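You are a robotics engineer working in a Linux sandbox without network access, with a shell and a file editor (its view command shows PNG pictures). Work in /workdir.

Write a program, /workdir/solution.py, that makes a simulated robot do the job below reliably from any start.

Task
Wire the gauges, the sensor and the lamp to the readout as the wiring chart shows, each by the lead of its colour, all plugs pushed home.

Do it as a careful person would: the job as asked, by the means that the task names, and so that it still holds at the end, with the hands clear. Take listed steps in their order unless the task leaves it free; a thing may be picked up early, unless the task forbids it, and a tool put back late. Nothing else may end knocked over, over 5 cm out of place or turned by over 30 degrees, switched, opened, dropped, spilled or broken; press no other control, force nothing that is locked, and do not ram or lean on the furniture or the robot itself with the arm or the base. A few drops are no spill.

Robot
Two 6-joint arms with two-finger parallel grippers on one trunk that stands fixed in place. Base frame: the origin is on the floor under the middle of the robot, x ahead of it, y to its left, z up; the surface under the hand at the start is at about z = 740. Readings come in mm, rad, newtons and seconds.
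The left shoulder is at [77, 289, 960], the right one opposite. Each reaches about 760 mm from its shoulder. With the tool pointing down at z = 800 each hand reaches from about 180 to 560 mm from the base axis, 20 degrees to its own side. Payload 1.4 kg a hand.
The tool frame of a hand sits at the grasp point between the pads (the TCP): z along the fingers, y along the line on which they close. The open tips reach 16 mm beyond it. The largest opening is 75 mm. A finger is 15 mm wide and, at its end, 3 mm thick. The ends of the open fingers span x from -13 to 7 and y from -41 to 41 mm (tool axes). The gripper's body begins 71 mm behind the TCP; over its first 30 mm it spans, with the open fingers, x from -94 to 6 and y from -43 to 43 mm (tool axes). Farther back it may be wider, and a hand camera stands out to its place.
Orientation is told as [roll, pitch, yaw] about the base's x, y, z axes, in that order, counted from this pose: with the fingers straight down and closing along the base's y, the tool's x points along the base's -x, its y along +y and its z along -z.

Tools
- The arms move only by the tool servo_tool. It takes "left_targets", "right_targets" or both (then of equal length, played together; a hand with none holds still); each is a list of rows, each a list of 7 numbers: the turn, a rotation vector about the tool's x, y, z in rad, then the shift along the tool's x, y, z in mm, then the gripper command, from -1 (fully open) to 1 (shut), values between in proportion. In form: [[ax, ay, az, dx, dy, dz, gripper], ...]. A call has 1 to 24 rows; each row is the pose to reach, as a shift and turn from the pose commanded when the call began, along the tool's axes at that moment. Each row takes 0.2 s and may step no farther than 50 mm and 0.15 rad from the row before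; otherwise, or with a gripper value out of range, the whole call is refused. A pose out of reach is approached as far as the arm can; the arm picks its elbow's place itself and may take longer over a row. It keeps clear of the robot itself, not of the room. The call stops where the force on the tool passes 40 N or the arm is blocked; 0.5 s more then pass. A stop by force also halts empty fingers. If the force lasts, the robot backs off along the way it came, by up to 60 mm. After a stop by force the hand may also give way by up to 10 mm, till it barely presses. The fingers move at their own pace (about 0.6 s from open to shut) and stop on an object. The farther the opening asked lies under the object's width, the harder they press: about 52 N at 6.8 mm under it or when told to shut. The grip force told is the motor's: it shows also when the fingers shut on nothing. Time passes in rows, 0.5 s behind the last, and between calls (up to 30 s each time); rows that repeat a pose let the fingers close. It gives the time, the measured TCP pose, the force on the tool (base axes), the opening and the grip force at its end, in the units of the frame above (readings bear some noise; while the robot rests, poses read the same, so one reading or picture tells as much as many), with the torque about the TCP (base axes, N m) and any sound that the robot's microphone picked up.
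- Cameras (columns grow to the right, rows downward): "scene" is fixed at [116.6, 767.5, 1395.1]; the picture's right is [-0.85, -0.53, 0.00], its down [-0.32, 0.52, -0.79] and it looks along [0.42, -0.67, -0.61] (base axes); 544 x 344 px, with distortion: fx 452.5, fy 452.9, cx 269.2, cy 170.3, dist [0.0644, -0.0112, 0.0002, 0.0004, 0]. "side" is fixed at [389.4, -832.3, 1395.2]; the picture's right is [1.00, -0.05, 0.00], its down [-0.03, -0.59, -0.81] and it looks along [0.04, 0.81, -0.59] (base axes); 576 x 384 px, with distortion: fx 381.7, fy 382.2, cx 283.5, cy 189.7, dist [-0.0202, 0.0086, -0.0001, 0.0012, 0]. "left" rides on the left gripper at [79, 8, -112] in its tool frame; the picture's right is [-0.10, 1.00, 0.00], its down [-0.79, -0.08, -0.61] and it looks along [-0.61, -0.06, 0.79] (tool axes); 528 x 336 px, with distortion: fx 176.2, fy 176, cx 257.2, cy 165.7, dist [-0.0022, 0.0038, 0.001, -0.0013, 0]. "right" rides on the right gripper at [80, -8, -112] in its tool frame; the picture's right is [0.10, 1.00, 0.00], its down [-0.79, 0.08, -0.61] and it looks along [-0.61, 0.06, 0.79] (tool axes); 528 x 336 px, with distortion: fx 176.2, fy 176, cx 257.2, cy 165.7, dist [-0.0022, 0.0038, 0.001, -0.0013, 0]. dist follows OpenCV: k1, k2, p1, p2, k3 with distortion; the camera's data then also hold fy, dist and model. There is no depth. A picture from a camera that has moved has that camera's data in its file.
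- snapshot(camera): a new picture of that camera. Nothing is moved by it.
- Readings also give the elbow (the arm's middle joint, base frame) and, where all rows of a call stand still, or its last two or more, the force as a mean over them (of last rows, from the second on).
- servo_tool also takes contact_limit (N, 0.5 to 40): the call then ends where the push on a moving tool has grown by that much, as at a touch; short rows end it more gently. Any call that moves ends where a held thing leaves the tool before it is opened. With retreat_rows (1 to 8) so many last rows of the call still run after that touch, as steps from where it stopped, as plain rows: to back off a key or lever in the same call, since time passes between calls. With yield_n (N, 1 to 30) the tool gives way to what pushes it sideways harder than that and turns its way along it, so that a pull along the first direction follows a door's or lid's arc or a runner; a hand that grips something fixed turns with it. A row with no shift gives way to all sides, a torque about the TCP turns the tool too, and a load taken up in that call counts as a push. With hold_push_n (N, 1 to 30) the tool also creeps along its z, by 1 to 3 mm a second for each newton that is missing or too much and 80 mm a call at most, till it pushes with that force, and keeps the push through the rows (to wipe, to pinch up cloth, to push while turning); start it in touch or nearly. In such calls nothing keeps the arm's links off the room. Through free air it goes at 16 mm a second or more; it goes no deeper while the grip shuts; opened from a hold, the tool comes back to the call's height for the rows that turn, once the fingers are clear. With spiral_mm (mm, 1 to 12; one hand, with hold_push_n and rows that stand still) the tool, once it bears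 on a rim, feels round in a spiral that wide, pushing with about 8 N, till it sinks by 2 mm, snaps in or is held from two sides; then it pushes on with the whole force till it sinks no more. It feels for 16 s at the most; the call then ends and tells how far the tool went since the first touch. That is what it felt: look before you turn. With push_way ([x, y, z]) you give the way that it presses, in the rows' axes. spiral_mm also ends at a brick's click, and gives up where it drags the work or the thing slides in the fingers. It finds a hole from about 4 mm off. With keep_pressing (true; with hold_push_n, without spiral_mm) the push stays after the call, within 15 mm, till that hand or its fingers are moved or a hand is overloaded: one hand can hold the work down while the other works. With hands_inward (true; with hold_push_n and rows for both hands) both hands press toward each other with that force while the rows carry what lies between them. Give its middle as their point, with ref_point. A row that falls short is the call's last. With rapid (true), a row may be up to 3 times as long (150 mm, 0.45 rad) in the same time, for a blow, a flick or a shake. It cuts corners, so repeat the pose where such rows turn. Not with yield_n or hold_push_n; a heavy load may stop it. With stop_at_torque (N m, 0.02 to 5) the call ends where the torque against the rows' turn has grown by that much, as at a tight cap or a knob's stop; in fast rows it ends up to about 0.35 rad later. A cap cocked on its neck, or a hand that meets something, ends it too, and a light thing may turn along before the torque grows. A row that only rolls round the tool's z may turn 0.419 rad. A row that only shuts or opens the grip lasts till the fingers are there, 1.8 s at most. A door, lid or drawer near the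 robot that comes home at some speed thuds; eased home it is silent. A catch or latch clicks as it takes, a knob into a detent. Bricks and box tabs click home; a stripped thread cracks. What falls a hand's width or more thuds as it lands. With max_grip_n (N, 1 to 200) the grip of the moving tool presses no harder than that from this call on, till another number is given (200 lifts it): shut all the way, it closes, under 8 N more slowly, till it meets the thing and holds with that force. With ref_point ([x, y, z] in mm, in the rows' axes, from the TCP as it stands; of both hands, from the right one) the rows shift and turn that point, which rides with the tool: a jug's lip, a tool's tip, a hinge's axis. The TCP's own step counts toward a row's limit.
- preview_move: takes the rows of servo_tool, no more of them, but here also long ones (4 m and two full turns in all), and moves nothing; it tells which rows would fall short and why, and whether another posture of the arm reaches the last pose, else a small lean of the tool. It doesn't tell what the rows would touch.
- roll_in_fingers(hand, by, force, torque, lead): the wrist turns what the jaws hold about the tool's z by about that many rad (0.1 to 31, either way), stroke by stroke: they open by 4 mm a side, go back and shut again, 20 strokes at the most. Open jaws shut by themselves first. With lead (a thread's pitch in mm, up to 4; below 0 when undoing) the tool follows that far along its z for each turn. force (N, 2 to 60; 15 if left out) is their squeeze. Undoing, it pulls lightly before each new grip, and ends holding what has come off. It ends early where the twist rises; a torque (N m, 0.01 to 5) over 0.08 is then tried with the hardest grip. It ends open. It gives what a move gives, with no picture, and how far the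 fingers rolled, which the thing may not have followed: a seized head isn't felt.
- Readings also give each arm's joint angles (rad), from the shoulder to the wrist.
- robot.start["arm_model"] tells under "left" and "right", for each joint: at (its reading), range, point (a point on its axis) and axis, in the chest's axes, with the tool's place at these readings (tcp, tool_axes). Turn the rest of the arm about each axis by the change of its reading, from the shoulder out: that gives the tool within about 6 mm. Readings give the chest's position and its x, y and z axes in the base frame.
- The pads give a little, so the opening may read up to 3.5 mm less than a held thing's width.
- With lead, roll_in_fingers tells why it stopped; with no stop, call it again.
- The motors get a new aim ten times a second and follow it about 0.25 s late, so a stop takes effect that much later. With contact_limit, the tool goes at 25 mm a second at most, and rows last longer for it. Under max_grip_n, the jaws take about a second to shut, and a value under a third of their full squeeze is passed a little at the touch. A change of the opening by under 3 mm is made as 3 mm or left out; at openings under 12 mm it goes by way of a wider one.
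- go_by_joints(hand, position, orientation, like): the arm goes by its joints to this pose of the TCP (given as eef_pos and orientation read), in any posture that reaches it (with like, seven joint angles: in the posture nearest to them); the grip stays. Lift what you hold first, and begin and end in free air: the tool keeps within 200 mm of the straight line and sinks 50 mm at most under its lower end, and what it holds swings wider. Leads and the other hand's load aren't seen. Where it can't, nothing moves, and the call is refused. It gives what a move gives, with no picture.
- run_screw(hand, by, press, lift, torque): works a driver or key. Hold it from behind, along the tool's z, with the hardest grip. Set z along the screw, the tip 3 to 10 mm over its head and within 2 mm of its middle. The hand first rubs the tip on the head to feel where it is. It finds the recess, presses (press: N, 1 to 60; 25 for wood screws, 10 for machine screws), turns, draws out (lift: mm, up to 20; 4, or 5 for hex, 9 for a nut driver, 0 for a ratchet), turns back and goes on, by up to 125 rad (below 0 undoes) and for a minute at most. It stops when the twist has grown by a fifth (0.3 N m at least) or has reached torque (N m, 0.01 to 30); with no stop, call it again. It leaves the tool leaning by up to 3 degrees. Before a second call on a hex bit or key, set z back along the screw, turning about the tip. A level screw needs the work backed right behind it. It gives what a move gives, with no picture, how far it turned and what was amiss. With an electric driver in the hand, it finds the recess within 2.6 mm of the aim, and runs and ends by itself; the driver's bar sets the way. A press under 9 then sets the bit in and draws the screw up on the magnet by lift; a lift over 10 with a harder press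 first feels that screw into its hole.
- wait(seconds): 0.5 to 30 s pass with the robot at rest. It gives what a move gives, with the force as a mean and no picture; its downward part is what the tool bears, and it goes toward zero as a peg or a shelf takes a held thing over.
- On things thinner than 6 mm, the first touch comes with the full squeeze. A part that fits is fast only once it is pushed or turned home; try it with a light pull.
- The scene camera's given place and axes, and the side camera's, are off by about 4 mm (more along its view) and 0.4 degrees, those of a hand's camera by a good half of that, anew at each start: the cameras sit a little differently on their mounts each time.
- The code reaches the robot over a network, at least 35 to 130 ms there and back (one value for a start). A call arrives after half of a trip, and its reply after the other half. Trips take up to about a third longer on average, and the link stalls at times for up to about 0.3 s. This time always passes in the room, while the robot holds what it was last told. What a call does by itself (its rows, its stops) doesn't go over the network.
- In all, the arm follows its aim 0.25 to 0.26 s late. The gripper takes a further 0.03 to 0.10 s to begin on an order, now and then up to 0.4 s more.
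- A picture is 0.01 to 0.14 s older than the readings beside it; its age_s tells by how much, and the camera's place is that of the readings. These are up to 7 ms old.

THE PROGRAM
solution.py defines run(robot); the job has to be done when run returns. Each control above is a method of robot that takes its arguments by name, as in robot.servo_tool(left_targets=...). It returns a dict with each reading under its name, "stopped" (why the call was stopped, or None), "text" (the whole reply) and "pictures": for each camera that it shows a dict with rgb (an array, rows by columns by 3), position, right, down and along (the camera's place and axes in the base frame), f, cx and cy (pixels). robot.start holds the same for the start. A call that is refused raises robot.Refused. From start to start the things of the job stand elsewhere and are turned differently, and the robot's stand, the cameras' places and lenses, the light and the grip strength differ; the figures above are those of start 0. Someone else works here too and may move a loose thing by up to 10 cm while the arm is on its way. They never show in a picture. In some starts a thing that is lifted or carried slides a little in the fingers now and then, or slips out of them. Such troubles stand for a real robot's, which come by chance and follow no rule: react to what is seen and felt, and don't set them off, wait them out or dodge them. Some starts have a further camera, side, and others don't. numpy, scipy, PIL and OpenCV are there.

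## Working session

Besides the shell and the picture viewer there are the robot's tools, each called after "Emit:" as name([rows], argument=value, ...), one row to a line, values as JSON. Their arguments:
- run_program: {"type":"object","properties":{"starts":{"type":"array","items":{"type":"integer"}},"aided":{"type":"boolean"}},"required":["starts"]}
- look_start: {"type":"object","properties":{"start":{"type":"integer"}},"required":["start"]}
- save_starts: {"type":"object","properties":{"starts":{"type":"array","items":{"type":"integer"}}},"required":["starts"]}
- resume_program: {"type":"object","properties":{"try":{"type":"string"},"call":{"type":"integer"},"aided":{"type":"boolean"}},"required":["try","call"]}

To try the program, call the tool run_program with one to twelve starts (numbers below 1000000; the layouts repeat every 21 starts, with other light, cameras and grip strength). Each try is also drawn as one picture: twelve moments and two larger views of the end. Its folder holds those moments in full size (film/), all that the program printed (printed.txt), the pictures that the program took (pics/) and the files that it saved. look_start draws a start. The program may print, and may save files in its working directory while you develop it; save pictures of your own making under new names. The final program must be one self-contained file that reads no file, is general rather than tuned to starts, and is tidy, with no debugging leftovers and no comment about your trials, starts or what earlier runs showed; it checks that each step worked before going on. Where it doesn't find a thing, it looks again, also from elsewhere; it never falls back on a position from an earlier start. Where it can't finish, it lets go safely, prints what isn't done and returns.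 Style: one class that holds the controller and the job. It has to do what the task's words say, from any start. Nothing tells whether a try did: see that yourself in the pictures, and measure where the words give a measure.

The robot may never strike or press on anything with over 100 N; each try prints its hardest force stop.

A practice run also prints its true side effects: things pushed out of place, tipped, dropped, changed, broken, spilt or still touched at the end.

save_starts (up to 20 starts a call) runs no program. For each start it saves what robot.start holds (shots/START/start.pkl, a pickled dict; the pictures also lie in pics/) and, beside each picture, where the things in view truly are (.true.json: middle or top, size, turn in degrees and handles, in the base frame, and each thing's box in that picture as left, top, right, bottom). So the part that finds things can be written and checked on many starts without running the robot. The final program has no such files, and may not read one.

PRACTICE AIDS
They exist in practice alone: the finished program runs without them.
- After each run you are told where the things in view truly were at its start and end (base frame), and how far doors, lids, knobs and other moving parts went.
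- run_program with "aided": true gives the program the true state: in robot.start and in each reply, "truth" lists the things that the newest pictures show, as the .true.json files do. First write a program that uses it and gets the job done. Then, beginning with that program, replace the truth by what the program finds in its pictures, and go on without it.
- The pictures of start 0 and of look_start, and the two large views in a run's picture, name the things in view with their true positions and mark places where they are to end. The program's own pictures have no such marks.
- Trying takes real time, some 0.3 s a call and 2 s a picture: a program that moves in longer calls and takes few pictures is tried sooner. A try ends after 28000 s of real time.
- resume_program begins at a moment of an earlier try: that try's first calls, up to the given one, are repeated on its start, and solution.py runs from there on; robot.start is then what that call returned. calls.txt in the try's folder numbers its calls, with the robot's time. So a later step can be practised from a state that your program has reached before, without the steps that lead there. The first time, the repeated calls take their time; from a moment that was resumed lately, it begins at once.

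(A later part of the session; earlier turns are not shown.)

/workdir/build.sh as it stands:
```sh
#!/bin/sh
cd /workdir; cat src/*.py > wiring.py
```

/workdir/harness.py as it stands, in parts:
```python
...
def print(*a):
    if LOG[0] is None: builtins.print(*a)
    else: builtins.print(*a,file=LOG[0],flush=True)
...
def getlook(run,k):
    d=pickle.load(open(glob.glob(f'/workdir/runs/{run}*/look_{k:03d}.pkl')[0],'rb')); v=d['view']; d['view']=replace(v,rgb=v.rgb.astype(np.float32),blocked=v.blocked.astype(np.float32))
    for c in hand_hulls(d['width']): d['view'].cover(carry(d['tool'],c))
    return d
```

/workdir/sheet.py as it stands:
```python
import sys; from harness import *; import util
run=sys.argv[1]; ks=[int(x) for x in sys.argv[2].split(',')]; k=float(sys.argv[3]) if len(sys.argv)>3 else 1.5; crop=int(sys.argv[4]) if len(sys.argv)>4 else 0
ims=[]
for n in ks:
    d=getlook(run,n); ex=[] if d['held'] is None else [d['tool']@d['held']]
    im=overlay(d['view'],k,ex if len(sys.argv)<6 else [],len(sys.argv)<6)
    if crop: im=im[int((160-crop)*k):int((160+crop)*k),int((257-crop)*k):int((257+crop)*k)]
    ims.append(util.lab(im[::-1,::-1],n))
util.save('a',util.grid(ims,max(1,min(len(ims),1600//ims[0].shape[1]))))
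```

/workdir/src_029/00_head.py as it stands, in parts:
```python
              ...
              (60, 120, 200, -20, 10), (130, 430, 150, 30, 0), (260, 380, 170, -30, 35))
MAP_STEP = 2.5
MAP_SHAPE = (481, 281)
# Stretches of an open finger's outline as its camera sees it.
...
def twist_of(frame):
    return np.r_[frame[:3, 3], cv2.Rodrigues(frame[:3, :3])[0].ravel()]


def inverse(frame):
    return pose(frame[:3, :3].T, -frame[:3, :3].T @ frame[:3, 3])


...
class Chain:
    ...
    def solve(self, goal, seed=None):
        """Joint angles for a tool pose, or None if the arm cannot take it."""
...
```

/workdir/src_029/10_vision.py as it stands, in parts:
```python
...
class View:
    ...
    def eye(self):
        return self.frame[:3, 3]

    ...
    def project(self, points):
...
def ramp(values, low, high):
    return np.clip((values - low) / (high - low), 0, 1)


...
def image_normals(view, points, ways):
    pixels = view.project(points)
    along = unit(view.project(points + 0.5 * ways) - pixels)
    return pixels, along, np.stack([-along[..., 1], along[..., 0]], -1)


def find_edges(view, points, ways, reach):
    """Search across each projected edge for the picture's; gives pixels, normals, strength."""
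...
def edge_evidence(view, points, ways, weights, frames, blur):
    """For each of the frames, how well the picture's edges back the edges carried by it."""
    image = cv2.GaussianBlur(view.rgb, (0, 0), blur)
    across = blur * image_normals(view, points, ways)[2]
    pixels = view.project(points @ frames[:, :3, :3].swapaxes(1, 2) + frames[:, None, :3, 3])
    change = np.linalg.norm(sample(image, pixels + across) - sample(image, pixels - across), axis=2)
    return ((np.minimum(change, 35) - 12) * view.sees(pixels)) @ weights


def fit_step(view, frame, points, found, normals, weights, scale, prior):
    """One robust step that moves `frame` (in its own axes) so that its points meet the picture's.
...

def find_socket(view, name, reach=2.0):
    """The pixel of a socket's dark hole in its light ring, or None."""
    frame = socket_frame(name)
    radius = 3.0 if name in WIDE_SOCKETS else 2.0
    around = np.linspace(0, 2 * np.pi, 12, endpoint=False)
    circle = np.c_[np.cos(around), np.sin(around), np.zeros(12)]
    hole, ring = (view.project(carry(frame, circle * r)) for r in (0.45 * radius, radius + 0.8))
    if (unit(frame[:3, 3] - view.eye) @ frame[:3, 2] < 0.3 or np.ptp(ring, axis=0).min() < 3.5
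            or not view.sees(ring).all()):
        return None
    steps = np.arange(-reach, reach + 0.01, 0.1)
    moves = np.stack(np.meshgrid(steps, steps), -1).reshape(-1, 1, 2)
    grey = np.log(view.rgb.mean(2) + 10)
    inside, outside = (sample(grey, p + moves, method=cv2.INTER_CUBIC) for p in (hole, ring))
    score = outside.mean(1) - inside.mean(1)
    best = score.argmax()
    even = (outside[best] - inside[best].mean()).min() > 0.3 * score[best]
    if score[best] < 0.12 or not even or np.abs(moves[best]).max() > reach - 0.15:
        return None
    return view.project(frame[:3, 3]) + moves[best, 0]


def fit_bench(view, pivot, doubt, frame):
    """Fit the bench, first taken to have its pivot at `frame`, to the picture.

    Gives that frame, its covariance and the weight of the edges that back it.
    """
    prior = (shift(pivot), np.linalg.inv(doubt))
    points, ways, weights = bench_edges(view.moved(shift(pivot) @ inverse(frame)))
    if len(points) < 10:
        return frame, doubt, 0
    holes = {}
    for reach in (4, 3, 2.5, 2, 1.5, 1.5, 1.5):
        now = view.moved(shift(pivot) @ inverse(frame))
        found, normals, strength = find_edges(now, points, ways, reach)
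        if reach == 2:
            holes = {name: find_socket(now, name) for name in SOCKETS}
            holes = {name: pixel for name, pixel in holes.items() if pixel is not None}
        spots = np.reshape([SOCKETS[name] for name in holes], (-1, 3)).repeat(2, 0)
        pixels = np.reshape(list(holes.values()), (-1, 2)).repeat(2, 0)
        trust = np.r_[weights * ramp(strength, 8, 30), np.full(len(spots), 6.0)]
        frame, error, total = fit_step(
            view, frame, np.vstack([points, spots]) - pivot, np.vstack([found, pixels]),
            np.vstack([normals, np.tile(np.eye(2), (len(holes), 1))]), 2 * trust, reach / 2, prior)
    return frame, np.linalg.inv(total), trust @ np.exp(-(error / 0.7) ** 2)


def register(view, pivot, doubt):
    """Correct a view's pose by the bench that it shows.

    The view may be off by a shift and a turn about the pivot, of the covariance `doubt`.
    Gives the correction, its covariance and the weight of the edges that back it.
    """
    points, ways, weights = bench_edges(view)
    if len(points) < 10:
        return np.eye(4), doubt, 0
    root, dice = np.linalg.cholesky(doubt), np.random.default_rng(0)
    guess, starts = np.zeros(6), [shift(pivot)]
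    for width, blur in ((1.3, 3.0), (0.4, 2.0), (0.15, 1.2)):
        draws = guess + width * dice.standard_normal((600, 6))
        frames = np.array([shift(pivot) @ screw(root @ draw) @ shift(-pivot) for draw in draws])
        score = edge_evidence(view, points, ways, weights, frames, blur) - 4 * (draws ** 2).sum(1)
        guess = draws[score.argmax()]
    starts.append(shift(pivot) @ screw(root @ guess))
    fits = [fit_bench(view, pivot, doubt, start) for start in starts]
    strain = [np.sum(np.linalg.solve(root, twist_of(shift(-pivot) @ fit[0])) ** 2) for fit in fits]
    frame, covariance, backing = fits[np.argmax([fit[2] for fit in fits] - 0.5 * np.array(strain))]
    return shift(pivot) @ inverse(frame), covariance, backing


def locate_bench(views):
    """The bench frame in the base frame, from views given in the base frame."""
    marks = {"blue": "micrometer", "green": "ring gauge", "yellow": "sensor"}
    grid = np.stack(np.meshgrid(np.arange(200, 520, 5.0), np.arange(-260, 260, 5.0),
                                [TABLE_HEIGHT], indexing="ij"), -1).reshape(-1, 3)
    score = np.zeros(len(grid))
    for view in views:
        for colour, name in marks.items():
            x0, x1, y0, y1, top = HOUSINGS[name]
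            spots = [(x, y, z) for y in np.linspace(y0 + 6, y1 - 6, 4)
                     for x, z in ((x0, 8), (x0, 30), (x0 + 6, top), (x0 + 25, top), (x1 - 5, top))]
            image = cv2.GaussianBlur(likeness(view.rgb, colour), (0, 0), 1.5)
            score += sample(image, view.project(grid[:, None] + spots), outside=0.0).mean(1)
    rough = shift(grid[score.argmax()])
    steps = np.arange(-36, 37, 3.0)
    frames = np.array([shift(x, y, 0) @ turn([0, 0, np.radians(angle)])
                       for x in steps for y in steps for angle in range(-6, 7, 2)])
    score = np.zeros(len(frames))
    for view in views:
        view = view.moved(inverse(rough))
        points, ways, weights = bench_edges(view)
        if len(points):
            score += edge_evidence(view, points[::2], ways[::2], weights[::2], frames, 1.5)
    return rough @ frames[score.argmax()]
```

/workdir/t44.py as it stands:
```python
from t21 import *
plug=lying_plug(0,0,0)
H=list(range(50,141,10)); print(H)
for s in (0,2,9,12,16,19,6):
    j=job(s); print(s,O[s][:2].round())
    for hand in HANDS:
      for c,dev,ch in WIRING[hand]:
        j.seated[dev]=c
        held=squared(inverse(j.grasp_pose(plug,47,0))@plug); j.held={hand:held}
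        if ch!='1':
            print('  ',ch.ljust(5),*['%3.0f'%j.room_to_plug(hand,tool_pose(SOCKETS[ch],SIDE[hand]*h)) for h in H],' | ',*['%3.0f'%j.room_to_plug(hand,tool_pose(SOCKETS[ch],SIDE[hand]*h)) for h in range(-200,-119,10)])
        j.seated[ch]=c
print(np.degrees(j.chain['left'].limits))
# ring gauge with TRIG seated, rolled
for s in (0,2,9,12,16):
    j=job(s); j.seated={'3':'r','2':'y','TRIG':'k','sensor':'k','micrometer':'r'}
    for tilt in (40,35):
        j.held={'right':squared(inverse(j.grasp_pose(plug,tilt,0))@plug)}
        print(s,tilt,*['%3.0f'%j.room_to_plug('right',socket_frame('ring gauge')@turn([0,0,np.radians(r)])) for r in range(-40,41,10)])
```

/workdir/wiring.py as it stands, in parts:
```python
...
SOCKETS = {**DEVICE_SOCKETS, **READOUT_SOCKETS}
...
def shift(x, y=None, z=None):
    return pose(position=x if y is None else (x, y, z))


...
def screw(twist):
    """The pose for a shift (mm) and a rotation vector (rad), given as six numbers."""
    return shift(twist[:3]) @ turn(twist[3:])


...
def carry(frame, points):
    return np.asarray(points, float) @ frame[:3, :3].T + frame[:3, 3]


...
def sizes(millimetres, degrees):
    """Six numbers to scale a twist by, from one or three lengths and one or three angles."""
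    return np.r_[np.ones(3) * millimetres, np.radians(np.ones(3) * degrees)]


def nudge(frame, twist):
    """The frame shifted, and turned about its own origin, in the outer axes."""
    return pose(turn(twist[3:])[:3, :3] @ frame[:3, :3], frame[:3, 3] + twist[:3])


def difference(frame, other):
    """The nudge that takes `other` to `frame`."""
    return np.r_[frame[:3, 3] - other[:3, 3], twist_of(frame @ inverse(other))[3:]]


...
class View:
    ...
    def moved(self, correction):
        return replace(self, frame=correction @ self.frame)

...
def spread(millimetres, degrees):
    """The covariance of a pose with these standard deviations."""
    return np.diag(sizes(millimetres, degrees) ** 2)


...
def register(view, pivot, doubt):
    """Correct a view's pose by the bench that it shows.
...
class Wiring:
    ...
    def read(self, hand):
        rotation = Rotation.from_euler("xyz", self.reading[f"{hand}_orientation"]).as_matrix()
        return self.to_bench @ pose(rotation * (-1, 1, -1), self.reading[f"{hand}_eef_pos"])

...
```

```bash
cd /workdir && sed -i 's/O\[s\]\[:2\].round()/np.round(O[s][:2])/' t44.py && python t44.py
```

```text
[50, 60, 70, 80, 90, 100, 110, 120, 130, 140]
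0 [352  30]
   3      -1  10   6   6   2  -1  -1  -1  -1  -1  |   -1  -1  -1   2  10   7   6   6   2
   2      -1   2  10  10  10  -1  -1  -1  -1  -1  |   -1  -1  -1  -1   3  -0  -1  -1  -1
   TRIG   10  10  10  10  -1  -1  -1  -1  -1  -1  |   -1  -1  -1   4   3  -0  -1  -1  -1
   OUT     1  10  10  10   6  -1  -1  -1  -1  -1  |   -1  -1  -1  -1   3  -0  -1  -1  -1
2 [ 352. -120.]
   3      10  10   6  -1  -1  -1  -1  -1  -1  -1  |   -1  -1  -1  10  10  -1  -1  -1  -1
   2      10  10  10  -1  -1  -1  -1  -1  -1  -1  |   -1  -1  -1   7   3  -0  -1  -1  -1
   TRIG    9  10  10  10  10  10   3  -1  -1  -1  |   -1  -1  -1  -1  -1  -0  -1  -1  -1
   OUT    -1  10  10  10  10  10  10  -1  -1  -1  |   -1  -1  -1  -1  -1  -0  -1  -1  -1
9 [299.  25.]
   3       1  10   6   6  -1  -1  -1  -1  -1  -1  |   -1  -1  -1   1   5   7   6   6   3
   2       1   4  10  10   6  -1  -1  -1  -1  -1  |   -1  -1  -1   1   3  -0  -1  -1  -1
   TRIG   10  10  10   9  -1  -1  -1  -1  -1  -1  |   -1  -1  -1  -1   1  -0  -1  -1  -1
   OUT     2  10  10  10   3  -1  -1  -1  -1  -1  |   -1  -1  -1  -1   2  -0  -1  -1  -1
12 [352.  80.]
   3      -1  10   6   6   6  -1  -1  -1  -1  -1  |   -1  -1  -1  -1  10   7   6   6   6
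   2      -1   0  10  10  10   7  -1  -1  -1  -1  |   -1  -1  -1  -1   3  -0  -1  -1  -1
   TRIG   10  10  10   4  -1  -1  -1  -1  -1  -1  |   -1  -1  -1   7   3  -0  -1  -1  -1
   OUT     6  10  10  10  -1  -1  -1  -1  -1  -1  |   -1  -1  -1   5   3  -0  -1  -1  -1
16 [407. -33.]
   3      -1  10   6   6  -1  -1  -1  -1  -1  -1  |   -1  -1  -1  -1  10   7   6  -1  -1
   2      -1   6  10  10   1  -1  -1  -1  -1  -1  |   -1  -1  -1  -1   3  -0  -1  -1  -1
   TRIG   -1  10  10  10  10  -1  -1  -1  -1  -1  |   -1  -1  -1  -1   2  -0  -1  -1  -1
   OUT    -1  10  10  10  10   7  -1  -1  -1  -1  |   -1  -1  -1  -1  -1  -0  -1  -1  -1
19 [ 304. -124.]
   3      10  10   1  -1  -1  -1  -1  -1  -1  -1  |   -1  -1   3   4   8  -1  -1  -1  -1
   2      10  10   6  -1  -1  -1  -1  -1  -1  -1  |   -1  -1   3   4   3  -0  -1  -1  -1
   TRIG   10  10  10  10  10  10   5  -1  -1  -1  |   -1  -1  -1  -1   3  -0  -1  -1  -1
   OUT    -1  10  10  10  10  10  10   3  -1  -1  |   -1  -1  -1  -1   0  -0  -1  -1  -1
6 [407. -18.]
   3      -1  10   6   6  -1  -1  -1  -1  -1  -1  |   -1  -1  -1  -1  10   7   6  -1  -1
   2      -1   5  10  10   4  -1  -1  -1  -1  -1  |   -1  -1  -1  -1   3  -0  -1  -1  -1
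   TRIG   -1  10  10  10  10  -1  -1  -1  -1  -1  |   -1  -1  -1  -1   3  -0  -1  -1  -1
   OUT    -1  10  10  10  10   4  -1  -1  -1  -1  |   -1  -1  -1  -1  -1  -0  -1  -1  -1
[[-148.  173.]
 [ -88.  118.]
 [   2.  175.]
 [ -88.   88.]
 [   2.  178.]
 [-118.  118.]]
0 40  -1   4   7  10  10  10  10  10   8
0 35   2   8  10  10  10  10  10  10   6
2 40  -1   4   7  10  10  10  10  10   8
2 35   2   8  10  10  10  10  10  10   6
9 40  -1   4   7  10  10  10  10  10   8
9 35   2   8  10  10  10  10  10  10   6
12 40  -1   4   7  10  10  10  10  10   8
12 35  -1  -1  10  10  10  10  10  10   6
16 40  -1   4   7  10  10  10  10  10   8
16 35   2   8  10  10  10  10  10  10   6
```

```bash
cd /workdir && python sheet.py 029_start12 107,114,119,120,121,126 1 0 x; cp v/a.png v/b.png; python sheet.py 028_start0 70,71,79,93,95,100 1 0 x; python - <<'E'
import cv2,numpy as np
cv2.imwrite('v/a.png',np.vstack([cv2.imread('v/b.png'),cv2.imread('v/a.png')]))
E
```

```text
(no output)
```

View /workdir/v/a.png

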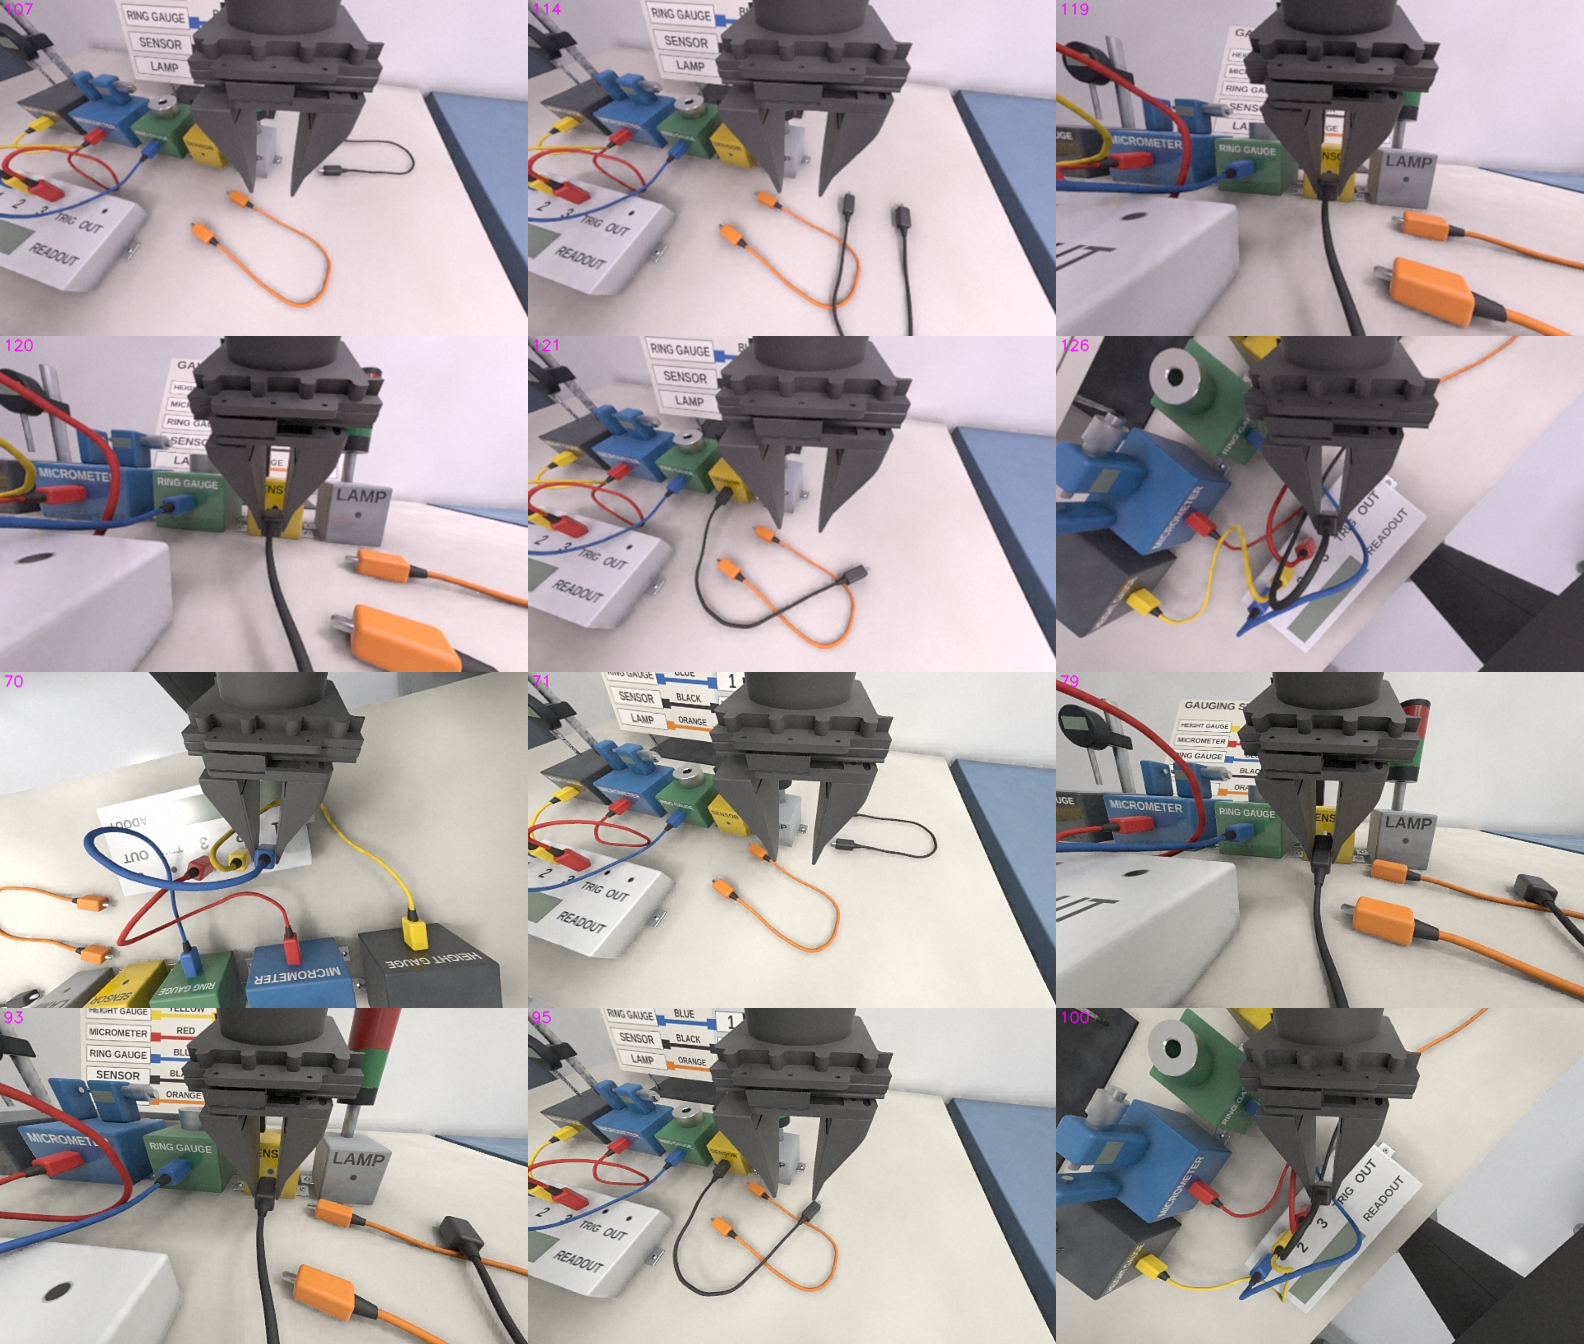

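```bash
cd /workdir && cat > t45.py <<'E'
import sys; from harness import *
from multiprocessing import Pool
cv2.setNumThreads(1)
cases=[]
for run in ('028_start0','028_start12','029_start12','029_start2'):
    prev=False
    for l in open(glob.glob(f'runs/{run}/log.txt')[0]):
        m=re.match(r'\s+look (\d+) \w+ call \d+ backing (\d+)',l)
        if m and int(m[2])>=40 and not (run=='029_start12' and int(m[1]) in (90,91,92,98)): cases.append((run,int(m[1]),int(m[2])))
cases=cases[::3]
def one(c):
    d=getlook(c[0],c[1]); P=d['tool'][:3,3]; out=[]; rng=np.random.default_rng(c[1])
    c0,_,b0=wiring.register(d['view'],P,spread(1.5,.5))
    for k in range(2):
        e=rng.standard_normal(6)*sizes(5,1.2); E=shift(P)@screw(e)@shift(-P)
        t=time.process_time(); corr,cov,b=wiring.register(d['view'].moved(E),carry(E,P),spread(4,1)); t=time.process_time()-t
        out.append((c[0],c[1],round(b0),round(b),np.linalg.norm(carry(corr@E,P)-carry(c0,P)).round(1),t))
    return out
if __name__=='__main__':
    R=sum(Pool(os.cpu_count()).map(one,cases),[])
    bad=[r for r in R if r[3]<0.85*r[2] and r[4]>2.5]
    print(len(R),'bad',len(bad),'time %.2f'%np.mean([r[5] for r in R])); print(*[r[:5] for r in bad][:14],sep='\n')
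E
nproc; OMP_NUM_THREADS=1 python t45.py
```

```text
2
294 bad 17 time 0.23Traceback (most recent call last):
  File "/workdir/t45.py", line 22, in <module>
    print(len(R),'bad',len(bad),'time %.2f'%np.mean([r[5] for r in R])); print(*[r[:5] for r in bad][:14],sep='\n')
                                                                         ~~~~~^^^^^^^^^^^^^^^^^^^^^^^^^^^^^^^^^^^^^
TypeError: print() got an unexpected keyword argument 'sep'
```

```bash
cd /workdir && python - <<'E'
s=open('src/10_vision.py').read()
old=s[s.index("    root, dice = np.linalg.cholesky(doubt)"):s.index("def locate_bench")]
new='''    root, dice = np.linalg.cholesky(doubt), np.random.default_rng(0)
    best, start = (-np.inf, None), np.zeros(6)
    for _ in range(REGISTER_TRIES):
        frame, covariance, backing = fit_bench(view, pivot, doubt, shift(pivot) @ screw(root @ start))
        strain = np.linalg.solve(root, twist_of(shift(-pivot) @ frame))
        if backing - 0.5 * strain @ strain > best[0]:
            best = (backing - 0.5 * strain @ strain, (shift(pivot) @ inverse(frame), covariance, backing))
        start = np.zeros(6)
        for width, blur in ((1.3, 3.0), (0.5, 2.0), (0.2, 1.2)):
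            draws = start + width * dice.standard_normal((500, 6))
            twists = draws @ root.T
            frames = np.tile(shift(pivot), (len(draws), 1, 1))
            frames[:, :3, :3] = Rotation.from_rotvec(twists[:, 3:]).as_matrix()
            frames[:, :3, 3] += twists[:, :3]
            score = edge_evidence(view, points[::2] - pivot, ways[::2], 2 * weights[::2], frames, blur)
            start = draws[np.argmax(score - 4 * (draws ** 2).sum(1))]
    return best[1]


'''
s=s.replace(old,new)
s=s.replace('''    across = blur * image_normals(view, points, ways)[2]
    pixels = view.project(points @ frames[:, :3, :3].swapaxes(1, 2) + frames[:, None, :3, 3])
''','''    across = blur * image_normals(view, points, ways)[2]
    pixels = view.project(points @ frames[:, :3, :3].swapaxes(1, 2) + frames[:, None, :3, 3])
''')
s=s.replace('''            frames = np.tile(shift(pivot), (len(draws), 1, 1))
            frames[:, :3, :3] = Rotation.from_rotvec(twists[:, 3:]).as_matrix()
            frames[:, :3, 3] += twists[:, :3]
            score = edge_evidence(view, points[::2] - pivot, ways[::2], 2 * weights[::2], frames, blur)
''','''            frames = np.tile(shift(pivot), (len(draws), 1, 1))
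            frames[:, :3, :3] = Rotation.from_rotvec(twists[:, 3:]).as_matrix()
            frames[:, :3, 3] += twists[:, :3]
            score = edge_evidence(view, points[::2], ways[::2], 2 * weights[::2],
                                  frames @ shift(-pivot), blur)
''')
open('src/10_vision.py','w').write(s)
h=open('src/00_head.py').read()
h=h.replace("MAP_STEP = 2.5\n","REGISTER_TRIES = 5\nMAP_STEP = 2.5\n")
open('src/00_head.py','w').write(h)
E
sed -i "s/print(\*\[r\[:5\] for r in bad\]\[:14\],sep='\\\\n')/[print(r[:5]) for r in bad[:14]]/" t45.py; sh build.sh; OMP_NUM_THREADS=1 python t45.py
```

```text
294 bad 7 time 0.45
('028_start0', 117, 69, 54, np.float64(3.1))
('028_start0', 120, 81, 64, np.float64(3.1))
('028_start12', 108, 76, 39, np.float64(13.2))
('028_start12', 108, 76, 58, np.float64(5.1))
('028_start12', 138, 121, 86, np.float64(4.6))
('029_start12', 130, 70, 59, np.float64(2.8))
('029_start2', 88, 50, 41, np.float64(4.5))
```

```bash
cd /workdir && cat > t46.py <<'E'
from harness import *
for k,undo in ((90,[10.6,-.4,-2.3,.6,-.2,-1]),(90,[0]*6),(91,[0]*6),(98,[0]*6),(99,[0]*6)):
    d=getlook('029_start12',k); u=np.r_[undo[:3],np.radians(undo[3:])]; T=nudge(d['tool'],u); v=d['view'].moved(T@inverse(d['tool']))
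    for dd in (spread(4,1),spread(2.5,.8)):
        c,_,b=wiring.register(v,T[:3,3],dd); print(k,round(b),difference(c@T,d['tool'])[:3],'true-est',(min(d['truth'],key=lambda t:np.linalg.norm(t[1]-(d['tool']@d['held'])[:3,3]))[1]-(c@T@d['held'])[:3,3]))
E
python t46.py
```

```text
90 115 [ 9.4 -5.2 -4.2] true-est [-1.2 -0.4 -0.7]
90 126 [ 9.5 -5.2 -4.3] true-est [-1.4 -0.4 -0.6]
90 95 [ 5.8 -3.5 -2.6] true-est [ 2.3 -2.2 -2.3]
90 93 [ 5.2 -3.1 -2.3] true-est [ 3.  -2.7 -2.6]
91 106 [ 5.5 -4.3 -3. ] true-est [ 1.6 -1.4 -1.2]
91 78 [ 0.3  0.  -0.2] true-est [ 6.8 -5.9 -3.9]
98 133 [ 4.2 -2.6 -1.9] true-est [-0.9 -0.  -1.5]
98 125 [ 4.2 -2.6 -2. ] true-est [-1.  -0.1 -1.5]
99 117 [ 2.6 -0.9 -1.1] true-est [-0.1 -0.3  1.1]
99 116 [ 2.5 -0.9 -1.1] true-est [-0.1 -0.3  1.1]
```

```bash
cd /workdir && cat > t47.py <<'E'
import sys; from harness import *
from multiprocessing import Pool
cv2.setNumThreads(1)
cases=[]
for run in ('028_start0','028_start12','029_start12','029_start2','030_start0','030_start2'):
    L=open(glob.glob(f'runs/{run}/log.txt')[0]).read()
    cases+=[(run,int(k)) for k in re.findall(r'check (\d+) ',L)]
FIX={'029_start2':(-3,2,0),'028_start12':(4,2,0)}
def one(c):
    d=getlook(*c); P=d['tool'][:3,3]; out=[]; rng=np.random.default_rng(c[1])
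    plug=d['tool']@d['held']; T=min(d['truth'],key=lambda t:np.linalg.norm(t[1]-plug[:3,3]))[1]+FIX.get(c[0],0)
    res=[]
    for k in range(3):
        e=rng.standard_normal(6)*sizes(3.5,.8); E=shift(P)@screw(e)@shift(-P)
        corr,cov,b=wiring.register(d['view'].moved(E),carry(E,P),spread(3.5,.9)); res.append(np.r_[carry(inverse(corr@E@plug),T),b])
    res=np.array(res); return c,plug[2,2]>-.5,res
if __name__=='__main__':
    R=Pool(2).map(one,cases)
    for dev in (True,False):
        A=np.array([r[2] for r in R if r[1]==dev]); sp=np.linalg.norm(A[:,:,:3]-np.median(A[:,:,:3],1,keepdims=True),axis=2)
        print('dev' if dev else 'readout',len(A),'|y| med %.2f p90 %.2f max %.1f'%tuple(np.percentile(abs(A[:,:,1]),(50,90,100))),'scatter mean %.2f p95 %.2f max %.1f'%(sp.mean(),np.percentile(sp,95),sp.max()))
    for c,dev,res in R:
        if abs(res[:,1]).max()>2.6: print(c,res[:,1].round(1),res[:,3].round())
E
OMP_NUM_THREADS=1 python t47.py; python - <<'E'
s=open('/workdir/src/10_vision.py').read()
s=s.replace('''def find_socket(view, name, reach=2.0):
    """The pixel of a socket's dark hole in its light ring, or None."""
''','''def find_socket(view, name, reach):
    """The pixel of a socket's dark hole in its light ring, within `reach` pixels, or None."""
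''')
s=s.replace("steps = np.arange(-reach, reach + 0.01, 0.1)\n    moves = np.stack(np.meshgrid(steps, steps), -1).reshape(-1, 1, 2)\n    grey","steps = np.linspace(-reach, reach, 41)\n    moves = np.stack(np.meshgrid(steps, steps), -1).reshape(-1, 1, 2)\n    grey")
s=s.replace("np.abs(moves[best]).max() > reach - 0.15:","np.abs(moves[best]).max() > 0.93 * reach:")
old=s[s.index("    holes = {}\n    for reach in (4, 3"):s.index("def register(")]
new='''    for reach in (4, 3, 3, 2.5, 2, 1.5, 1.5, 1.5):
        now = view.moved(shift(pivot) @ inverse(frame))
        found, normals, strength = find_edges(now, points, ways, reach)
        if reach in (4, 2):
            zoom = {name: max(1, 0.8 * view.focal[0] / np.linalg.norm(spot - now.eye))
                    for name, spot in SOCKETS.items()}
            holes = {name: find_socket(now, name, reach * zoom[name]) for name in SOCKETS}
            holes = {name: pixel for name, pixel in holes.items() if pixel is not None}
        spots = np.reshape([SOCKETS[name] for name in holes], (-1, 3)).repeat(2, 0)
        pixels = np.reshape(list(holes.values()), (-1, 2)).repeat(2, 0)
        across = np.reshape([np.eye(2) / zoom[name] for name in holes], (-1, 2))
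        trust = np.r_[weights * ramp(strength, 8, 30), np.full(len(spots), 6.0)]
        frame, error, total = fit_step(
            view, frame, np.vstack([points, spots]) - pivot, np.vstack([found, pixels]),
            np.vstack([normals, across]), 2 * trust, reach / 2, prior)
    return frame, np.linalg.inv(total), trust @ np.exp(-(error / 0.7) ** 2)


'''
s=s.replace(old,new)
open('/workdir/src/10_vision.py','w').write(s)
E
sh build.sh; OMP_NUM_THREADS=1 python t47.py; python t46.py
```

```text
dev 59 |y| med 0.30 p90 0.87 max 2.5 scatter mean 0.23 p95 1.26 max 5.3
readout 46 |y| med 0.89 p90 1.41 max 2.2 scatter mean 0.04 p95 0.10 max 0.3
dev 59 |y| med 0.30 p90 0.83 max 1.4 scatter mean 0.22 p95 1.10 max 6.6
readout 46 |y| med 0.88 p90 1.41 max 2.2 scatter mean 0.04 p95 0.10 max 0.3
90 124 [ 9.3 -5.2 -4.2] true-est [-1.2 -0.4 -0.8]
90 124 [ 9.5 -5.2 -4.3] true-est [-1.4 -0.4 -0.6]
90 103 [ 6.7 -4.  -3. ] true-est [ 1.4 -1.7 -2. ]
90 101 [ 6.1 -3.7 -2.7] true-est [ 2.1 -2.  -2.2]
91 115 [ 9.2 -5.5 -5. ] true-est [-2.3 -0.1  0.8]
91 100 [ 4.5 -3.7 -2.5] true-est [ 2.6 -2.1 -1.7]
98 136 [ 4.  -2.7 -1.9] true-est [-0.7 -0.  -1.6]
98 132 [ 3.9 -2.7 -1.8] true-est [-0.7 -0.  -1.6]
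99 125 [ 2.2 -1.  -1. ] true-est [ 0.3 -0.2  1. ]
99 125 [ 2.1 -1.1 -0.9] true-est [ 0.3 -0.2  1. ]
```

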